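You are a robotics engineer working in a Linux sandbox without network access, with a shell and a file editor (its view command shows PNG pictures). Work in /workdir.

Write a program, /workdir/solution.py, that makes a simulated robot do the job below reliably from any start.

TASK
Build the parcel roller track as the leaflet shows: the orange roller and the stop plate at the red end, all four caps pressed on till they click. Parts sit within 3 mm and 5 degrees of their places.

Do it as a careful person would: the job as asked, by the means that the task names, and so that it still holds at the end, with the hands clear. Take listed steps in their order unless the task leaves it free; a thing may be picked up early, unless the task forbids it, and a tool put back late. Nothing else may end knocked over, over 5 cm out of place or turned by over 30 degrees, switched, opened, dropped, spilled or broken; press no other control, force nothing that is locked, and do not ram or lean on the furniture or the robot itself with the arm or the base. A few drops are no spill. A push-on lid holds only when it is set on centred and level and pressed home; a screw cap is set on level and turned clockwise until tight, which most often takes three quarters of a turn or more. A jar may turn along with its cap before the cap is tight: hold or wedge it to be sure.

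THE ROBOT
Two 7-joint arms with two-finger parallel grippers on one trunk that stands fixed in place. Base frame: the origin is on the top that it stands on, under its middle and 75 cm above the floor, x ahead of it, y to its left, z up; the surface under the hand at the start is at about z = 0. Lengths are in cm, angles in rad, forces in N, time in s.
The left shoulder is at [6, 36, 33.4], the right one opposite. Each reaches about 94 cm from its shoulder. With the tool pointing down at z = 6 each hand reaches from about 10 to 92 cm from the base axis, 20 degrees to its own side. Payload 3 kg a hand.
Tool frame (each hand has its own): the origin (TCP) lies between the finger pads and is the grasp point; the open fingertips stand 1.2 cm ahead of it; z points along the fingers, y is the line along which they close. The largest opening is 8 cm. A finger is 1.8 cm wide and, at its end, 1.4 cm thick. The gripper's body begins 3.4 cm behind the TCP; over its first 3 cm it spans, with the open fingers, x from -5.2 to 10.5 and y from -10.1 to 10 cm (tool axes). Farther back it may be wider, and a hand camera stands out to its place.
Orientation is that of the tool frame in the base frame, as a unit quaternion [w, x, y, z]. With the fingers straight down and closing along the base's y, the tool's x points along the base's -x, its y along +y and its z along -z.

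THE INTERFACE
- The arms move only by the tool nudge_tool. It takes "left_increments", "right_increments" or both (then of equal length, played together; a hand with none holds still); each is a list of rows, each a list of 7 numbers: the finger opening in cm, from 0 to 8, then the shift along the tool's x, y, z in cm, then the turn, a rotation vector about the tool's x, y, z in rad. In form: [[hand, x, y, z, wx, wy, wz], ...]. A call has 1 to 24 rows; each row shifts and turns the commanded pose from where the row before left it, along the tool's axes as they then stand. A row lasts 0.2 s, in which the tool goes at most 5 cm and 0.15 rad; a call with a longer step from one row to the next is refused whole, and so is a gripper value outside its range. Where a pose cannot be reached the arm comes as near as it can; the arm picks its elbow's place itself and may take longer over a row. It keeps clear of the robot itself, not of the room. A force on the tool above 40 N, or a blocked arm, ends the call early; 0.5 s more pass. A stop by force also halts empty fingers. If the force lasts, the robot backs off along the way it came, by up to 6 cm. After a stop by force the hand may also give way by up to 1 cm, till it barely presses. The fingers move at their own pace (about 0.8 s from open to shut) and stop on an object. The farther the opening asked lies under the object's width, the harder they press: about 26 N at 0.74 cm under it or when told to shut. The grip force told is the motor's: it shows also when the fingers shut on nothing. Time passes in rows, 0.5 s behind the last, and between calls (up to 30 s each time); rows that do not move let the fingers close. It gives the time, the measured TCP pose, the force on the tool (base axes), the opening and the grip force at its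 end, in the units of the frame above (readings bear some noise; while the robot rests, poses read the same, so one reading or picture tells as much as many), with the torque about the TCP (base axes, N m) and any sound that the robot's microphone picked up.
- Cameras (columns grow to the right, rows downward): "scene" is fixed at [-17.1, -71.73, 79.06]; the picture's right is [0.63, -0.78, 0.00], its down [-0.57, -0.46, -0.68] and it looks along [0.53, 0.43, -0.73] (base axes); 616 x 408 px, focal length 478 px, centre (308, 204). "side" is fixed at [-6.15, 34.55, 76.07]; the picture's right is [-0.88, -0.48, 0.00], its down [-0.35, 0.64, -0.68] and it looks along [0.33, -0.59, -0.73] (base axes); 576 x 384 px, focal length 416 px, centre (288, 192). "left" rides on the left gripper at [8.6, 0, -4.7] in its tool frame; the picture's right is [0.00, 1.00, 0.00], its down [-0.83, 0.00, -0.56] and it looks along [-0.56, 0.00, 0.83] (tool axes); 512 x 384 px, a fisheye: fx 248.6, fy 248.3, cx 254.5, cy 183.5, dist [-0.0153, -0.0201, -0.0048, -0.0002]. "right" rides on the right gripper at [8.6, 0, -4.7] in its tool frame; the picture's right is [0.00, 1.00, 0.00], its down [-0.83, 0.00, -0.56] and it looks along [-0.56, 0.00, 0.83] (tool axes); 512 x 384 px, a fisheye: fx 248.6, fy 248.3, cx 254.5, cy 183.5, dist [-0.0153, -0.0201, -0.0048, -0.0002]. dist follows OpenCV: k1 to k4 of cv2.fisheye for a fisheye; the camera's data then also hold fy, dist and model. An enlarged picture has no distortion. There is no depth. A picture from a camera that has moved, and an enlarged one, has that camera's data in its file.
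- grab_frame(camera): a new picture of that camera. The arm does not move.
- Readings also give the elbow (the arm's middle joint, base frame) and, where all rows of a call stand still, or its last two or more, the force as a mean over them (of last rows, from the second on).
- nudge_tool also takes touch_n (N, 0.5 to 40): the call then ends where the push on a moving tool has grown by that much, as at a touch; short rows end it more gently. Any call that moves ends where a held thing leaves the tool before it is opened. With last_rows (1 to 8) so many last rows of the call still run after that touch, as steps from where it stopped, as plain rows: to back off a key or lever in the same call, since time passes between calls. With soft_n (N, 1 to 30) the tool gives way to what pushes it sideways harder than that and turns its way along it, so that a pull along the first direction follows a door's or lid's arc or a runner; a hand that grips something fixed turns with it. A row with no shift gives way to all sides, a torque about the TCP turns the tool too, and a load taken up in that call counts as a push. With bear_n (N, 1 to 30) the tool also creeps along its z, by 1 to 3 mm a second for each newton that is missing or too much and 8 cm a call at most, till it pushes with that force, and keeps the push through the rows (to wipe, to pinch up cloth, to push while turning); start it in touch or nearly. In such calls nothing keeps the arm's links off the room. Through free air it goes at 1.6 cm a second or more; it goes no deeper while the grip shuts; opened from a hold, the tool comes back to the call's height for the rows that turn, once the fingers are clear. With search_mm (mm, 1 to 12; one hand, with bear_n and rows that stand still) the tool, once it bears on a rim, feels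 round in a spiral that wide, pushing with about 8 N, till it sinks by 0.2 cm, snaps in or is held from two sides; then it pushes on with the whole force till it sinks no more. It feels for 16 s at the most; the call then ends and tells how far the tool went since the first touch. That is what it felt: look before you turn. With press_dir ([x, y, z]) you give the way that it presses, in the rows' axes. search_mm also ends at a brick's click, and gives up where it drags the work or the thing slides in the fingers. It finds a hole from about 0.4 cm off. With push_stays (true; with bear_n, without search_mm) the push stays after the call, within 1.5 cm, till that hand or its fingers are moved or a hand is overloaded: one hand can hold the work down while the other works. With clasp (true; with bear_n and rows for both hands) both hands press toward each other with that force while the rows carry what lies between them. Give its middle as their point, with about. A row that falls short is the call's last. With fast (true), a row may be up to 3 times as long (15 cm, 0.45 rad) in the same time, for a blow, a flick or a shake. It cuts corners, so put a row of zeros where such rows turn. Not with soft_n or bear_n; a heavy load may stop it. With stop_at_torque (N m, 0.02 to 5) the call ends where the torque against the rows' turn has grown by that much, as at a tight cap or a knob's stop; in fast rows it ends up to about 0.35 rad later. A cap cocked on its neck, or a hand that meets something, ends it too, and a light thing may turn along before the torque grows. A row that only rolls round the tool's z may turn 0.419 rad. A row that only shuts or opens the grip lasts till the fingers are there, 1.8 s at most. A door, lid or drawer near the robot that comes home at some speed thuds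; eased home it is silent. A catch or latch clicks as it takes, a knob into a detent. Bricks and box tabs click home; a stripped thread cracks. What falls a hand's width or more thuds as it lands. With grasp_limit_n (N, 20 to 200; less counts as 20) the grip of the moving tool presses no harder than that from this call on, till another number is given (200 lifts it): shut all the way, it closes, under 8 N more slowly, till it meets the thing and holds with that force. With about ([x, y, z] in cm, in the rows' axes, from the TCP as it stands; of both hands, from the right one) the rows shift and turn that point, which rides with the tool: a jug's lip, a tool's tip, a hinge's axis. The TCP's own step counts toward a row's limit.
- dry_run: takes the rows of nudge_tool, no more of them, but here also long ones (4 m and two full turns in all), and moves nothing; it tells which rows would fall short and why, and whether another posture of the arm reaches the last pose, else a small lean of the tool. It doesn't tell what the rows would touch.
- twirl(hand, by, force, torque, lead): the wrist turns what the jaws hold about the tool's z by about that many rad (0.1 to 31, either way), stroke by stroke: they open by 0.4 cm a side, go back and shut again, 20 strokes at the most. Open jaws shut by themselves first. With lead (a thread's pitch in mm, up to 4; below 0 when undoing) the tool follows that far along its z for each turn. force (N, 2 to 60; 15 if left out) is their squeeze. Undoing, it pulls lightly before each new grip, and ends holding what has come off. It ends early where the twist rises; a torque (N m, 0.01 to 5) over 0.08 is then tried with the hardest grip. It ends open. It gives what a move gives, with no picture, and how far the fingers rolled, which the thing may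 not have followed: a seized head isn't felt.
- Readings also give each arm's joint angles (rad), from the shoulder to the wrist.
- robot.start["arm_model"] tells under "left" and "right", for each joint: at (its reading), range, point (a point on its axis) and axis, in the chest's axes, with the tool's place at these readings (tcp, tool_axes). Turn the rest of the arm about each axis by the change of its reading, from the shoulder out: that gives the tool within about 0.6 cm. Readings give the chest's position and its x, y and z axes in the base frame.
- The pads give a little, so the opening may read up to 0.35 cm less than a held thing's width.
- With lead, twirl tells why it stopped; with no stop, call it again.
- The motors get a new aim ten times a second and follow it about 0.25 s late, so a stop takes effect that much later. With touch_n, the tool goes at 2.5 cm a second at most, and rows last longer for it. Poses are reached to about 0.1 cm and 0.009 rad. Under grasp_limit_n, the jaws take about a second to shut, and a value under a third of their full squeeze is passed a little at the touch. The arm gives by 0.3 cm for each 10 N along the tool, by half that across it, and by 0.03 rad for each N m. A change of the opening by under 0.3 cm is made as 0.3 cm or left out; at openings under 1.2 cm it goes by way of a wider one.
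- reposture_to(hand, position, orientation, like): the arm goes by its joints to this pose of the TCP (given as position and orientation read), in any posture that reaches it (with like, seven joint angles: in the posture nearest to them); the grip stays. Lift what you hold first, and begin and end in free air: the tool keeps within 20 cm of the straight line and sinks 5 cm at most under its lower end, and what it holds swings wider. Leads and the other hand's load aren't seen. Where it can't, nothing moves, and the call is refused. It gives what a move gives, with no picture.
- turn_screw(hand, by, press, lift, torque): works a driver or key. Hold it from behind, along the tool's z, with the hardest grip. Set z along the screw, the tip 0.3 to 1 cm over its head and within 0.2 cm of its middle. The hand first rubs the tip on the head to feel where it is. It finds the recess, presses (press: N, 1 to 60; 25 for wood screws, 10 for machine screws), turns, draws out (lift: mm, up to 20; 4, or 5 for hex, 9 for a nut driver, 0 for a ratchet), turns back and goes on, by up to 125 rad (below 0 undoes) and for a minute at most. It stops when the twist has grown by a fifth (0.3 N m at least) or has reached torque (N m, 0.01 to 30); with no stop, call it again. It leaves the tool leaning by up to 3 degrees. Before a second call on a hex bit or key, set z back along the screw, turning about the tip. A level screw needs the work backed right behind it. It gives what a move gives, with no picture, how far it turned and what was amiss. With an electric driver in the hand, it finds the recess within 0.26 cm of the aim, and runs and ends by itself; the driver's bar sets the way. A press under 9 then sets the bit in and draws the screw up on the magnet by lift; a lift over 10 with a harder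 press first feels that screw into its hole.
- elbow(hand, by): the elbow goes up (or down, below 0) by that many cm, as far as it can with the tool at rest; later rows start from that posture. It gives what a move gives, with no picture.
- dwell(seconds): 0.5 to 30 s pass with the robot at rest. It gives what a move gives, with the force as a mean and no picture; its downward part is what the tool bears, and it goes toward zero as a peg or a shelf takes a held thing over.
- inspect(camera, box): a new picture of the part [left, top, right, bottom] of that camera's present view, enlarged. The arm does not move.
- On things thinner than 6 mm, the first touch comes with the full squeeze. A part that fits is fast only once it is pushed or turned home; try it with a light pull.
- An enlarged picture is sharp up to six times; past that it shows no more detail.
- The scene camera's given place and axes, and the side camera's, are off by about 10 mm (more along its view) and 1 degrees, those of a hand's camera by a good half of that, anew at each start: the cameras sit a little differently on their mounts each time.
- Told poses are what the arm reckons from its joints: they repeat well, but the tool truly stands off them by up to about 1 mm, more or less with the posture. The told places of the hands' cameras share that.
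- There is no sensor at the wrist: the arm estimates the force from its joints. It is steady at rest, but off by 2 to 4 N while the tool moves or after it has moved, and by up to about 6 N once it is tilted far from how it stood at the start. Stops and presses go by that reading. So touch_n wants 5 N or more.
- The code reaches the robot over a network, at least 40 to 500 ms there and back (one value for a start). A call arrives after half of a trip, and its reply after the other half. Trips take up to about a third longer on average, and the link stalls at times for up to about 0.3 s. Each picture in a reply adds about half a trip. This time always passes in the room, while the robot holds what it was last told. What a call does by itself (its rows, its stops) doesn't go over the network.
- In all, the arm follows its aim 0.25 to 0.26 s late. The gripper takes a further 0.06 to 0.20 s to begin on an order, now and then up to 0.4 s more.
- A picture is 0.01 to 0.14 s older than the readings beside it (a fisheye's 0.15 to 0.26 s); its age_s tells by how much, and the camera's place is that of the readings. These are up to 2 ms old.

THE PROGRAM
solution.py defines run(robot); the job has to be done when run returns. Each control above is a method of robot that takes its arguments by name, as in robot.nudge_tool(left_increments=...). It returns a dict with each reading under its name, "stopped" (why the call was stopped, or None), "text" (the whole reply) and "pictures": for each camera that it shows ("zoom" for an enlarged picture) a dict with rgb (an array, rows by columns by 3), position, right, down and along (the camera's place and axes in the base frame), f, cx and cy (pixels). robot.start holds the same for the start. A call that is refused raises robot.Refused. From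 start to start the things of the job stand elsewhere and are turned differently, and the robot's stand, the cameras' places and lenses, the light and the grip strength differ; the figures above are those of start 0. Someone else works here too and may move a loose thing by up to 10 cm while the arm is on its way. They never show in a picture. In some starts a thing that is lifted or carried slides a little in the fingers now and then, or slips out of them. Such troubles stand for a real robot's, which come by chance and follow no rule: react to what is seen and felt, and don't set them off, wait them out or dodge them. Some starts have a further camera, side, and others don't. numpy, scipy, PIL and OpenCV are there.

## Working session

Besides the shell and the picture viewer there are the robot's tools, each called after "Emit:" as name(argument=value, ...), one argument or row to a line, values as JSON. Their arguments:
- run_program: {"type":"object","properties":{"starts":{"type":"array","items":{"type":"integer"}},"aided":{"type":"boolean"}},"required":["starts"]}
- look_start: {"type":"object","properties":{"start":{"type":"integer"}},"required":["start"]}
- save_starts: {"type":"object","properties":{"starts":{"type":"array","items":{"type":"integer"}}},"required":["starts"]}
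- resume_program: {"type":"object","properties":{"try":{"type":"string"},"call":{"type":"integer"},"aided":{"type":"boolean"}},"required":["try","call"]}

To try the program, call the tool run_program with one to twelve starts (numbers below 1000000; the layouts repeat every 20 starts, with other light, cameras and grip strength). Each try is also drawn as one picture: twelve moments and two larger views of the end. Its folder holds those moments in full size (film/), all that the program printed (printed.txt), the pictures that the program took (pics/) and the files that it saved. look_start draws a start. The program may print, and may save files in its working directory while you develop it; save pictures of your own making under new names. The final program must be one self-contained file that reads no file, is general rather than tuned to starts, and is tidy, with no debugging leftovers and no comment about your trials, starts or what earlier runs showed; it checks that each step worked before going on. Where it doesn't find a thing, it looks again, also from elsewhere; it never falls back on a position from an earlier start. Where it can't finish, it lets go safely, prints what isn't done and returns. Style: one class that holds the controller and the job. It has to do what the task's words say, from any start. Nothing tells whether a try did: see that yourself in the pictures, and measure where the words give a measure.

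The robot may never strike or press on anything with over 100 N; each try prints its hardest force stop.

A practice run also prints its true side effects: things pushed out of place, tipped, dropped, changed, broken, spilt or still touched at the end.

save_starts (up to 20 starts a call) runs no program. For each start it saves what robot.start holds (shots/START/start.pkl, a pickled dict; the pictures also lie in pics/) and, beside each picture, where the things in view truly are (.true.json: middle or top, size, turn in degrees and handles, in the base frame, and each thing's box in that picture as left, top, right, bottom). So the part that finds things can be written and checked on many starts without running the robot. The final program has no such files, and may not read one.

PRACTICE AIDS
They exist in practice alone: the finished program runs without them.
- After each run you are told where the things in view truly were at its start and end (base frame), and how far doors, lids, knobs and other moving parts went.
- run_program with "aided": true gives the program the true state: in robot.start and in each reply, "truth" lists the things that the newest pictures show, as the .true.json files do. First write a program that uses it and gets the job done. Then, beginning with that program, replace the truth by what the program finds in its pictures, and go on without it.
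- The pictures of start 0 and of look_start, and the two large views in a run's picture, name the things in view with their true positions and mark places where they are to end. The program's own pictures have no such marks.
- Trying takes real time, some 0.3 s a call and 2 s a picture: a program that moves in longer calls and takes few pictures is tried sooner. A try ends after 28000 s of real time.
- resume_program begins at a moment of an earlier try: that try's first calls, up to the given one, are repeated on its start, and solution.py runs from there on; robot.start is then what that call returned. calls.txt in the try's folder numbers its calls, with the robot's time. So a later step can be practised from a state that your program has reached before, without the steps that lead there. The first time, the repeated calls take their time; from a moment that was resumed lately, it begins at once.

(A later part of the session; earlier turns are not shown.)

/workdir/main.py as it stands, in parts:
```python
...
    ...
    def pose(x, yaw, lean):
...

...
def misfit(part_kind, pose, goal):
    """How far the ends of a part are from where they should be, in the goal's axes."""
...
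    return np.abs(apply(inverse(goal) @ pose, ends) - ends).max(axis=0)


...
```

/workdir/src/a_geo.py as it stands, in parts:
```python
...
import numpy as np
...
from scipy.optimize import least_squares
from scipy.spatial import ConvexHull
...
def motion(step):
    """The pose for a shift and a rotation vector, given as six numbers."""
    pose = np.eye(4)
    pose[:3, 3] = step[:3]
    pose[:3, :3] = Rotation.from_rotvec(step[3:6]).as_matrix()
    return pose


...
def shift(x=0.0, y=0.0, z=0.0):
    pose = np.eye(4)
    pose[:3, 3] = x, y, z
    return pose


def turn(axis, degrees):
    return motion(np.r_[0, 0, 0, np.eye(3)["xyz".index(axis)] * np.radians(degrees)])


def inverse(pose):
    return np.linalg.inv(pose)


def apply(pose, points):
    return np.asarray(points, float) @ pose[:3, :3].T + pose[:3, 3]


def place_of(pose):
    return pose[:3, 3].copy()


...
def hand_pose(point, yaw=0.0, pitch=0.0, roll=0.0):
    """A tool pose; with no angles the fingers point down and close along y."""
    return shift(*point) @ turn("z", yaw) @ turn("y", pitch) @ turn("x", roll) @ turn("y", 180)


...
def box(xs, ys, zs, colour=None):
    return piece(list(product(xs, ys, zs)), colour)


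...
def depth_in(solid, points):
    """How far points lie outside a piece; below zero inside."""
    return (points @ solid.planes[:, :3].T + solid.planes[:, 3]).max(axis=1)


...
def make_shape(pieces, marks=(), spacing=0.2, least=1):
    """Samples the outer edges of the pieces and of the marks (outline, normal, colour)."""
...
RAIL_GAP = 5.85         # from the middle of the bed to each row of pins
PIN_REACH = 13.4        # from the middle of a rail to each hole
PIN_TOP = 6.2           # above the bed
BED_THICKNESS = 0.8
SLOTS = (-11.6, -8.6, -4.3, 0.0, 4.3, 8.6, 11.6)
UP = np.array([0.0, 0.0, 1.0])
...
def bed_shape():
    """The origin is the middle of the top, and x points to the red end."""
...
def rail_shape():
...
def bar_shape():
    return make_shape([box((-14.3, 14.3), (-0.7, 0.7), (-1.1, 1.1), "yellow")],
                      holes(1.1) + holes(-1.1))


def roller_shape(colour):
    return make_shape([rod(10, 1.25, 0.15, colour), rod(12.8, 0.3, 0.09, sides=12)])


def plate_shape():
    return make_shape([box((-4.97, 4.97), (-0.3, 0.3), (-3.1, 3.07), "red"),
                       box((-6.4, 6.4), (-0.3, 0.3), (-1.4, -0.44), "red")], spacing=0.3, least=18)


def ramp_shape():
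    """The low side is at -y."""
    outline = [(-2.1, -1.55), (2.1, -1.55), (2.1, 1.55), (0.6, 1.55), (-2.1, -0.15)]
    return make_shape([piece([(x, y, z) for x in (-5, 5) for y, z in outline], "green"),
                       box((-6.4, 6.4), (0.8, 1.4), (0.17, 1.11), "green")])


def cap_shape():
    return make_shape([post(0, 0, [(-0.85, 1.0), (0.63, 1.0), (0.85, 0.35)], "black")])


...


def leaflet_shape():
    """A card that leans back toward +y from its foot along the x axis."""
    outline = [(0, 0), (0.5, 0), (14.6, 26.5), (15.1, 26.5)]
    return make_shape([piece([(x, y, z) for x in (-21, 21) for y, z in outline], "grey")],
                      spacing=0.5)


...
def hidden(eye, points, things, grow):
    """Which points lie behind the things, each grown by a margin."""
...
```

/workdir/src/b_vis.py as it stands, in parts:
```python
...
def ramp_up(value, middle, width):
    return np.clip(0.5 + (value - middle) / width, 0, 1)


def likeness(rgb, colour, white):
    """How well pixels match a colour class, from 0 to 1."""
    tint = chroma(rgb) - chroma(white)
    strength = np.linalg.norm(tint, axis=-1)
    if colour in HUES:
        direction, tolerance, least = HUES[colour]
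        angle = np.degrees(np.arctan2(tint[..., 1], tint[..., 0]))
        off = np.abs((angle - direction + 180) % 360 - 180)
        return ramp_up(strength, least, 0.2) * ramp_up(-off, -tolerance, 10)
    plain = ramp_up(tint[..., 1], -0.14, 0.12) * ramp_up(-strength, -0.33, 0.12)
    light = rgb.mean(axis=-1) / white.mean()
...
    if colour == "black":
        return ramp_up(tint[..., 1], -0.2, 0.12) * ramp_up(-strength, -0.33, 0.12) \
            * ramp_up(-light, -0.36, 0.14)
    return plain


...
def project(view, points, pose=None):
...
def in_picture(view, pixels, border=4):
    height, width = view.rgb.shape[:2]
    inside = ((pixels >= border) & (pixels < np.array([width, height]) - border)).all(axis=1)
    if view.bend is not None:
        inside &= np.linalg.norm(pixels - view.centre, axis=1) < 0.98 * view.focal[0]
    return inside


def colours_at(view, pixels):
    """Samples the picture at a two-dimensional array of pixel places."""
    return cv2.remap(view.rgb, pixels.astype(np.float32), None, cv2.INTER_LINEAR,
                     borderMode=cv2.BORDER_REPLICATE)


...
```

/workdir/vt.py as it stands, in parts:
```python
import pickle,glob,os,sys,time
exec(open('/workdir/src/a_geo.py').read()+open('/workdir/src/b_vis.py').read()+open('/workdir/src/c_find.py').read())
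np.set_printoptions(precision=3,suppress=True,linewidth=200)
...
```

View /workdir/v/a.png

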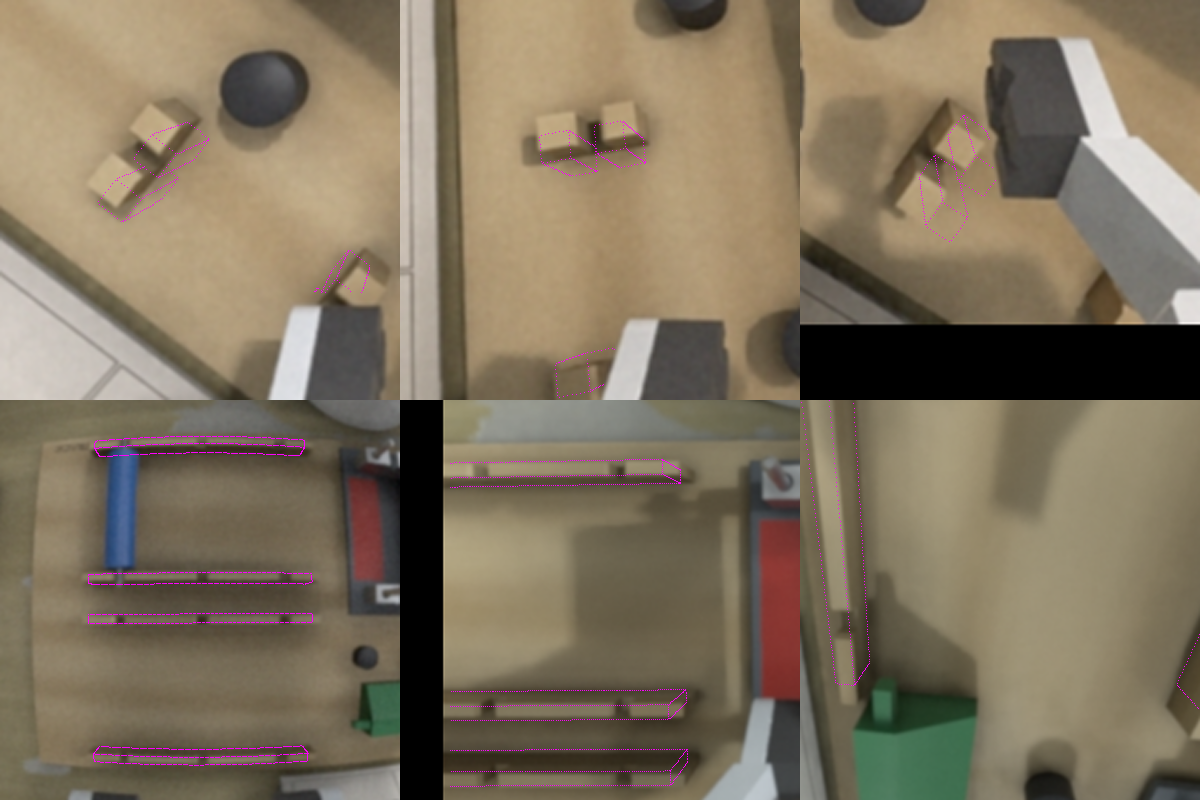

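```bash
cd /workdir && cp -r src old/src_025 && cat > src/c_find.py <<'E'


# ----------------------------------------------------------------------------------- parts

SAME = [np.eye(4)]
END_FOR_END = [np.eye(4), turn("z", 180)]
ROLLED = [flip @ turn("x", angle) for angle in (0, -20, 20) for flip in END_FOR_END]
SPUN = [turn("z", angle) for angle in range(0, 360, 10)]
ON_SIDE, OVERTURNED = turn("x", 90), turn("x", 180)
PAD_MIDDLE = 0.3        # ahead of the TCP
FINGER_TIP = 1.2


def side_grips(width, offsets, heights, pitches, leans=(0,), frame=np.eye(4)):
    """Grips across the y axis of a frame on a part; the first choices cost least.

    `take` is the tool's pose in the part's frame when the fingers close, `span` apart. They
    may lean then; the part lines up with the pads, and the tool holds it at the pose `hold`.
    """
    grips = []
    for x, z, pitch, lean in product(offsets, heights, pitches, leans):
        at, angled = frame @ shift(x, 0, z), hand_pose((0, 0, 0), 0, pitch) @ shift(z=-PAD_MIDDLE)
        cost = 0.06 * x ** 2 + 2 * abs(z - heights[0]) + 0.04 * abs(pitch - pitches[0])
        grips.append(Record(cost=cost + 0.15 * abs(lean), pitch=pitch, width=width,
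                            span=width + 0.025 * abs(lean), hold=at @ angled,
                            take=at @ turn("x", lean) @ angled))
    return grips


def fallen_grips(rest, width, height, offsets, pitches, leans=(0, 10, -10)):
    """Grips on a part that lies turned by `rest`, with the finger tips just over the ground."""
    grips = []
    for flip, pitch in product(END_FOR_END, pitches):
        tips = 0.9 * (np.cos(np.radians(pitch)) + abs(np.sin(np.radians(pitch))))
        deep = tips + max(0.15 - height / 2, height / 2 - 1.9)
        heights = (deep, deep + 0.35) if height > 1 else (deep,)
        grips += side_grips(width, offsets, heights, (pitch,), leans, inverse(rest) @ flip)
    return grips


def ramp_grips(depth):
    """One finger tip takes the low face over the given depth, the other pad the high one."""
    def pose(x, yaw, lean):
        tip = (0.55 + depth) * np.cos(np.radians(lean)) - 2.1 * np.sin(np.radians(lean))
        return shift(x, 0, 0.4) @ turn("x", lean) @ hand_pose((0, 0, tip - FINGER_TIP), yaw) \
            @ shift(z=2 * (tip - FINGER_TIP))

    return [Record(cost=0.1 * x ** 2 + 0.15 * lean - 3 * (depth - 0.6), pitch=0, width=4.2,
                   span=4.2 * np.cos(np.radians(lean)) + 2.3 * np.sin(np.radians(lean)),
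                   hold=pose(x, yaw, 0), take=pose(x, yaw, lean))
            for x, yaw, lean in product(np.arange(-3.5, 3.6, 0.7), (0, 180), range(0, 25, 3))]


def kind(name, shape, colour, block, twins=SAME, grips=(), spare_grips=(), falls=(), entry=0.0,
         drop=0.0, round_about="", top=(0, 0), stand=None, lift=0.0):
    """Describes a kind of part.

    `block` is the length, width and height that it shows, `twins` are the turns that leave it
    unchanged, and `falls` those in which it may come to lie. `grips` serve to put it in its
    seat, `spare_grips` only to move it. It meets the track at the height `entry` over its
    seat, is guided well enough to be let go at the height `drop`, and can be pressed on at the
    place `top`. At first it may wait in a `stand`, which holds it `lift` over the board.
    """
    return Record(name=name, shape=shape, colour=colour, block=block, twins=twins, grips=grips,
                  spare_grips=spare_grips, rests=[np.eye(4), *falls], entry=entry, drop=drop,
                  top=(*top, block[2] / 2), stand=stand, lift=lift,
                  turns_that_show=np.array([axis != round_about for axis in "xyz"]))


def roller_kind(colour):
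    return kind(colour + " roller", roller_shape(colour), colour, (10, 2.2, 2.5), ROLLED,
                side_grips(2.5, (0, 1, -1, 2, -2), (0.1, 0.35, 0.6), (32, 35, 28, 22, 12)),
                side_grips(2.5, (0, 2, 4, -2, -4), (0.35, 0.7), (20, 0, 40)),
                entry=2.15, round_about="x", stand=stand_shape(5.8, 0.3, 3.3, -1.5), lift=0.25)


LONG_OFFSETS = (0, 1.5, -1.5, 2.3, -2.3, 3.2, -3.2, 4.5, -4.5)
END_OFFSETS = (6, -6, 8, 10, 12, 13.4)
BED = kind("bed", bed_shape(), "grey", (31, 15.1, BED_THICKNESS))
LEAFLET = kind("leaflet", leaflet_shape(), "grey", (42, 5, 0.2))
RAIL = kind("rail", rail_shape(), "metal", (28.6, 1.4, 2.8), END_FOR_END,
            side_grips(1.4, LONG_OFFSETS, (0.6, 0.85), (33, 36, 29, 24)),
            side_grips(1.4, END_OFFSETS, (0.2,), (30, 10))
            + fallen_grips(ON_SIDE, 2.8, 1.4, (2.15, 6.4, 10.1), (25, 5))
            + fallen_grips(OVERTURNED, 1.4, 2.8, (2.15, 6.4, 10.1), (25, 5)),
            [ON_SIDE, OVERTURNED], PIN_TOP, top=(2.15, 0))
BAR = kind("guide bar", bar_shape(), "yellow", (28.6, 1.4, 2.2), END_FOR_END,
           side_grips(1.4, LONG_OFFSETS[:-2], (0.4, 0.6), (33, 36, 29, 24)),
           side_grips(1.4, END_OFFSETS, (0.4,), (30, 10))
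           + fallen_grips(ON_SIDE, 2.2, 1.4, (3, 6, 9, 12), (25, 5)),
           [ON_SIDE], PIN_TOP - 2.8)
BLUE_ROLLER, ORANGE_ROLLER = roller_kind("blue"), roller_kind("orange")
PLATE = kind("stop plate", plate_shape(), "red", (10, 0.7, 6.2), END_FOR_END,
             side_grips(0.6, (0, 1, 2, 3), (2.3, 2.6), (28, 33, 22), (0, 4, -4, 8, -8)),
             fallen_grips(ON_SIDE, 6.2, 0.6, (2, 3.6), (0, 10), (0,)),
             [ON_SIDE], 2.8, stand=stand_shape(3.4, 0.45, 1.2, -3.3), lift=0.2)
RAMP = kind("ramp", ramp_shape(), "green", (10, 4.2, 3.1), SAME, ramp_grips(0.6),
            ramp_grips(1.1) + fallen_grips(turn("x", -90), 3.1, 4.2, (2, 3.6), (20, 0), (0,))
            + fallen_grips(OVERTURNED, 4.2, 3.1, (2, 3.6), (20, 0), (0, 10, -10, 20, -20)),
            [turn("x", -90), turn("x", 148)], 2.8, 2.4, top=(0, 0.7))
CAP = kind("cap", cap_shape(), "black", (1.8, 1.8, 1.7), SPUN,
           side_grips(2.0, (0,), (0.6,), (30, 22, 37, 44, 49, 10, 0, -8)),
           fallen_grips(turn("y", 90), 2.0, 2.0, (0,), (-9, 45, 15), (0,))
           + fallen_grips(OVERTURNED, 2.0, 1.7, (0,), (-9, 45), (0,)),
           [turn("y", 90), OVERTURNED], 1.2, 0.45, "z")
KINDS = PLATE, RAMP, BAR, RAIL, BLUE_ROLLER, ORANGE_ROLLER, CAP
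LONG = RAIL, BAR


def steps_of_leaflet(near):
    """Each part and its seat in the bed's frame, in the order of the leaflet.

    `near` is the sign of the side that lies toward the robot.
    """
    rows = near * RAIL_GAP, -near * RAIL_GAP
    across = turn("z", -90)
    steps = [(RAIL, shift(0, y, 1.4)) for y in rows]
    steps += [(ORANGE_ROLLER, shift(SLOTS[5], 0, 1.9) @ across)]
    steps += [(BLUE_ROLLER, shift(x, 0, 1.9) @ across) for x in SLOTS[4:0:-1]]
    steps += [(RAMP, shift(SLOTS[0] - 1.1, 0, 1.55) @ across)]
    steps += [(PLATE, shift(SLOTS[6], 0, 3.1) @ across)]
    steps += [(BAR, shift(0, y, 3.9)) for y in rows]
    steps += [(CAP, shift(x, y, 5.85)) for y in rows for x in (PIN_REACH, -PIN_REACH)]
    return [Record(kind=part, seat=seat, part=None) for part, seat in steps]


def misfit(part_kind, pose, goal):
    """How far the ends of a part are from where they should be, in the goal's axes."""
    low, high = part_kind.shape.bounds.corners[[0, -1]]
    ends = np.outer((-1, 1), (0, 0, high[2]) if part_kind is CAP else (high[0], 0, 0))
    return np.abs(apply(inverse(goal) @ pose, ends) - ends).max(axis=0)


def levelled(part_kind, pose):
    """The pose of a round part, turned about its axis so that its y axis lies level."""
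    if part_kind.turns_that_show.all():
        return pose
    axis = "xyz"[np.argmin(part_kind.turns_that_show)]
    spun = [pose @ turn(axis, angle) for angle in range(0, 360, 2)]
    return min(spun, key=lambda pose: abs(pose[2, 1]) - 0.01 * pose[2, 2])


# ------------------------------------------------------------------------------ searching

SEARCH_AREA = (4.0, 60.0, -84.0, 36.0)      # x from, to, y from, to
CELL = 0.25
LAYER = 0.5


def evidence(views, colour, levels, blockers, lookalikes=(), area=SEARCH_AREA):
    """A map from above of where a block between two levels could have the given colour.

    A view tells nothing where it shows a blocker before the place or a lookalike behind it.
    """
    xs, ys = np.meshgrid(np.arange(*area[:2], CELL), np.arange(*area[2:], CELL))
    total, weight = np.full(xs.shape, 0.003), np.full(xs.shape, 0.01)
    for view in views:
        eye, match, known = place_of(view.pose), np.ones(xs.shape), np.ones(xs.shape)
        for z in levels:
            points = np.stack([xs, ys, np.full(xs.shape, z)], axis=2)
            pixels = project(view, points.reshape(-1, 3))
            known *= in_picture(view, pixels).reshape(xs.shape)
            rgb = colours_at(view, pixels.reshape(*xs.shape, 2))
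            match = np.minimum(match, likeness(rgb, colour, view.white))
        coarse = points[1::2, 1::2]
        covered = hidden(eye, coarse.reshape(-1, 3), [*view.gripper, *blockers], 0.2)
        covered |= hidden(eye, 2 * coarse.reshape(-1, 3) - eye, lookalikes, 0.2)
        known *= cv2.resize(np.float32(covered.reshape(coarse.shape[:2])), xs.shape[::-1]) < 0.1
        known *= (25 / np.linalg.norm(points - eye, axis=2)) ** 3
        total += known * match
        weight += known
    return np.float32(total / weight), xs, ys


def block_places(views, colour, size, floor, blockers, count):
    """The likeliest poses of a coloured block that lies on a level."""
    length, width, height = size
    levels = floor + height * np.array([1.0] if colour == "metal" else [0.8, 0.2])
    shown, xs, ys = evidence(views, colour, levels, blockers)
    half = np.ceil((np.hypot(length, width) / 2 + 1.5) / CELL)
    across, down = np.meshgrid(*[np.arange(-half, half + 1) * CELL] * 2)
    best, angles = np.full(shown.shape, -1.0), np.zeros(shown.shape)
    for angle in np.arange(0, np.pi, 1.0 / length):
        a = np.abs(across * np.cos(angle) + down * np.sin(angle)) - length / 2
        b = np.abs(down * np.cos(angle) - across * np.sin(angle)) - width / 2
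        inside = ramp_up(-np.maximum(a, b), 0, CELL)
        ring = np.abs(np.maximum(a, b) - 0.8) < 0.5
        score = cv2.filter2D(shown, -1, inside / inside.sum() - 0.8 * ring / ring.sum())
        angles[score > best] = angle
        best = np.maximum(best, score)
    places = []
    while len(places) < count and best.max() > 0.25:
        at = np.unravel_index(np.argmax(best), best.shape)
        pose = shift(xs[at], ys[at], floor + height / 2) @ turn("z", np.degrees(angles[at]))
        places.append(pose)
        local = np.abs(apply(inverse(pose), np.stack([xs, ys, 0 * xs], axis=2)))
        best[(local[..., 0] < 0.7 * length + 0.3) & (local[..., 1] < width / 2 + 0.9)] = -1
    return places


def colour_probes(part_kind, rest, random):
    """Points of a lying part that show its colour, and points round it that do not."""
    corners = apply(rest, part_kind.shape.bounds.corners)
    low, high = corners.min(axis=0), corners.max(axis=0)
    points = random.uniform(low - (1.3, 1.3, 0), high + (1.3, 1.3, 0), (6000, 3))
    depth = np.min([depth_in(solid, apply(inverse(rest), points))
                    for solid in part_kind.shape.pieces if solid.colour], axis=0)
    inner = points[(depth < 0) & (depth > -0.3)][:90]
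    outer = points[(depth > 0.6) & (depth < 1.3)][:90]
    if part_kind.colour == "metal":
        inner[:, 2] = outer[:, 2] = high[2]
    return inner, outer, low[2]


def likely_poses(views, part_kind, others, area=SEARCH_AREA):
    """Poses in which a part, lying in any way, fills the places that show its colour.

    Gives a few for each way to rest, with their scores, the best first.
    """
    colour = "bright" if part_kind.colour == "metal" else part_kind.colour
    lookalikes = [item for item in others if item.shape is part_kind.shape]
    lookalikes += [item for item in others if colour == "bright" and item.shape is LEAFLET.shape]
    volume = np.stack([evidence(views, colour, [z], others, lookalikes, area)[0].T
                       for z in np.arange(0, 10, LAYER)], axis=2)
    origin, cell = np.array([area[0], area[2], 0]), np.array([CELL, CELL, LAYER])
    random = np.random.default_rng(0)
    chance = np.float64(volume.ravel()) ** 6 + 1e-12
    length = part_kind.block[0]
    found = []
    for rest in part_kind.rests:
        inner, outer, bottom = colour_probes(part_kind, rest, random)

        def score(places, turns):
            def mean(points):
                cells = (places[:, None] + points @ turns.inv().as_matrix() - origin) / cell
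                values = map_coordinates(volume, cells.reshape(-1, 3).T, order=1)
                return values.reshape(len(places), -1).mean(axis=1)

            tilt = 1 - turns.as_matrix()[:, 2, 2]
            sunk = np.maximum(0, -0.1 - places[:, 2] - bottom)
            return mean(inner) - 0.6 * mean(outer) - 0.01 * places[:, 2] - 0.3 * tilt - sunk

        count = 12000
        tilts = random.normal(size=(count, 3)) * (0.2, min(0.2, 2 / length), 0)
        turns = Rotation.from_rotvec(np.outer(random.uniform(0, 2 * np.pi, count), UP)) \
            * Rotation.from_rotvec(tilts)
        seeds = np.unravel_index(random.choice(len(chance), count, p=chance / chance.sum()), volume.shape)
        places = origin + np.transpose(seeds) * cell - turns.apply(random.choice(inner, count))
        best = np.argsort(-score(places, turns))[:150]
        places, quaternions = places[best], turns[best].as_quat()
        scores = score(places, Rotation.from_quat(quaternions))
        for size in np.geomspace(1.0, 0.08, 90):
            turns = Rotation.from_quat(quaternions)
            steps = size * random.normal(size=(len(places), 6)) * (random.random((len(places), 6)) < 0.4)
            new_places = places + turns.apply(steps[:, :3] * (0.4 + 0.1 * length, 0.6, 0.8))
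            new_turns = turns * Rotation.from_rotvec(steps[:, 3:] * (0.2, 1 / length, 1 / length))
            new_scores = score(new_places, new_turns)
            better = new_scores > scores
            places[better], scores[better] = new_places[better], new_scores[better]
            quaternions[better] = new_turns.as_quat()[better]
        for _ in range(4):
            k = np.argmax(scores)
            pose = motion(np.r_[places[k], Rotation.from_quat(quaternions[k]).as_rotvec()])
            found.append(Record(score=scores[k], pose=pose @ rest))
            same_way = Rotation.from_quat(quaternions).apply((1, 0, 0)) @ pose[:3, 0] > 0.8
            scores[(np.linalg.norm(places - places[k], axis=1) < 1 + 0.15 * length) & same_way] = -1
    return sorted((guess for guess in found if guess.score > 0.15), key=lambda guess: -guess.score)


def best_views(views, point, count):
    """The views that show a point from nearest."""
    showing = [view for view in views if in_picture(view, project(view, [point]), 15)[0]]
    return sorted(showing, key=lambda view: np.linalg.norm(place_of(view.pose) - point))[:count]
E
python - <<'E'
s=open('/workdir/src/c_find.py').read()
s=s.replace('''        return shift(x, 0, 0.4) @ turn("x", lean) @ hand_pose((0, 0, tip - FINGER_TIP), yaw) \\
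            @ shift(z=2 * (tip - FINGER_TIP))
''','''        return shift(x, 0, 0.4) @ turn("x", lean) @ hand_pose((0, 0, FINGER_TIP - tip), yaw)
''')
s=s.replace("    low, high = part_kind.shape.bounds.corners[[0, -1]]\n","    high = part_kind.shape.bounds.corners.max(axis=0)\n")
open('/workdir/src/c_find.py','w').write(s)
s=open('/workdir/src/a_geo.py').read()
s=s.replace("from scipy.optimize","from scipy.ndimage import map_coordinates\nfrom scipy.optimize")
s=s.replace('''def leaflet_shape():''','''def stand_shape(reach, half_width, side, bottom):
    """The four wooden blocks between which a part waits, in the frame of that part."""
    return make_shape([box((x - half_width, x + half_width), (0.37 * way, side * way), (bottom, bottom + 2.1))
                       for x in (-reach, reach) for way in (-1, 1)], spacing=0.4)


def leaflet_shape():''')
open('/workdir/src/a_geo.py','w').write(s)
s=open('/workdir/src/b_vis.py').read()
s=s.replace('''    if colour == "black":
        light = rgb.mean(axis=-1) / white.mean()
''','''    light = rgb.mean(axis=-1) / white.mean()
    if colour == "bright":
        return plain * ramp_up(light, 0.52, 0.14)
    if colour == "black":
''')
open('/workdir/src/b_vis.py','w').write(s)
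E
```

```text
(no output)
```

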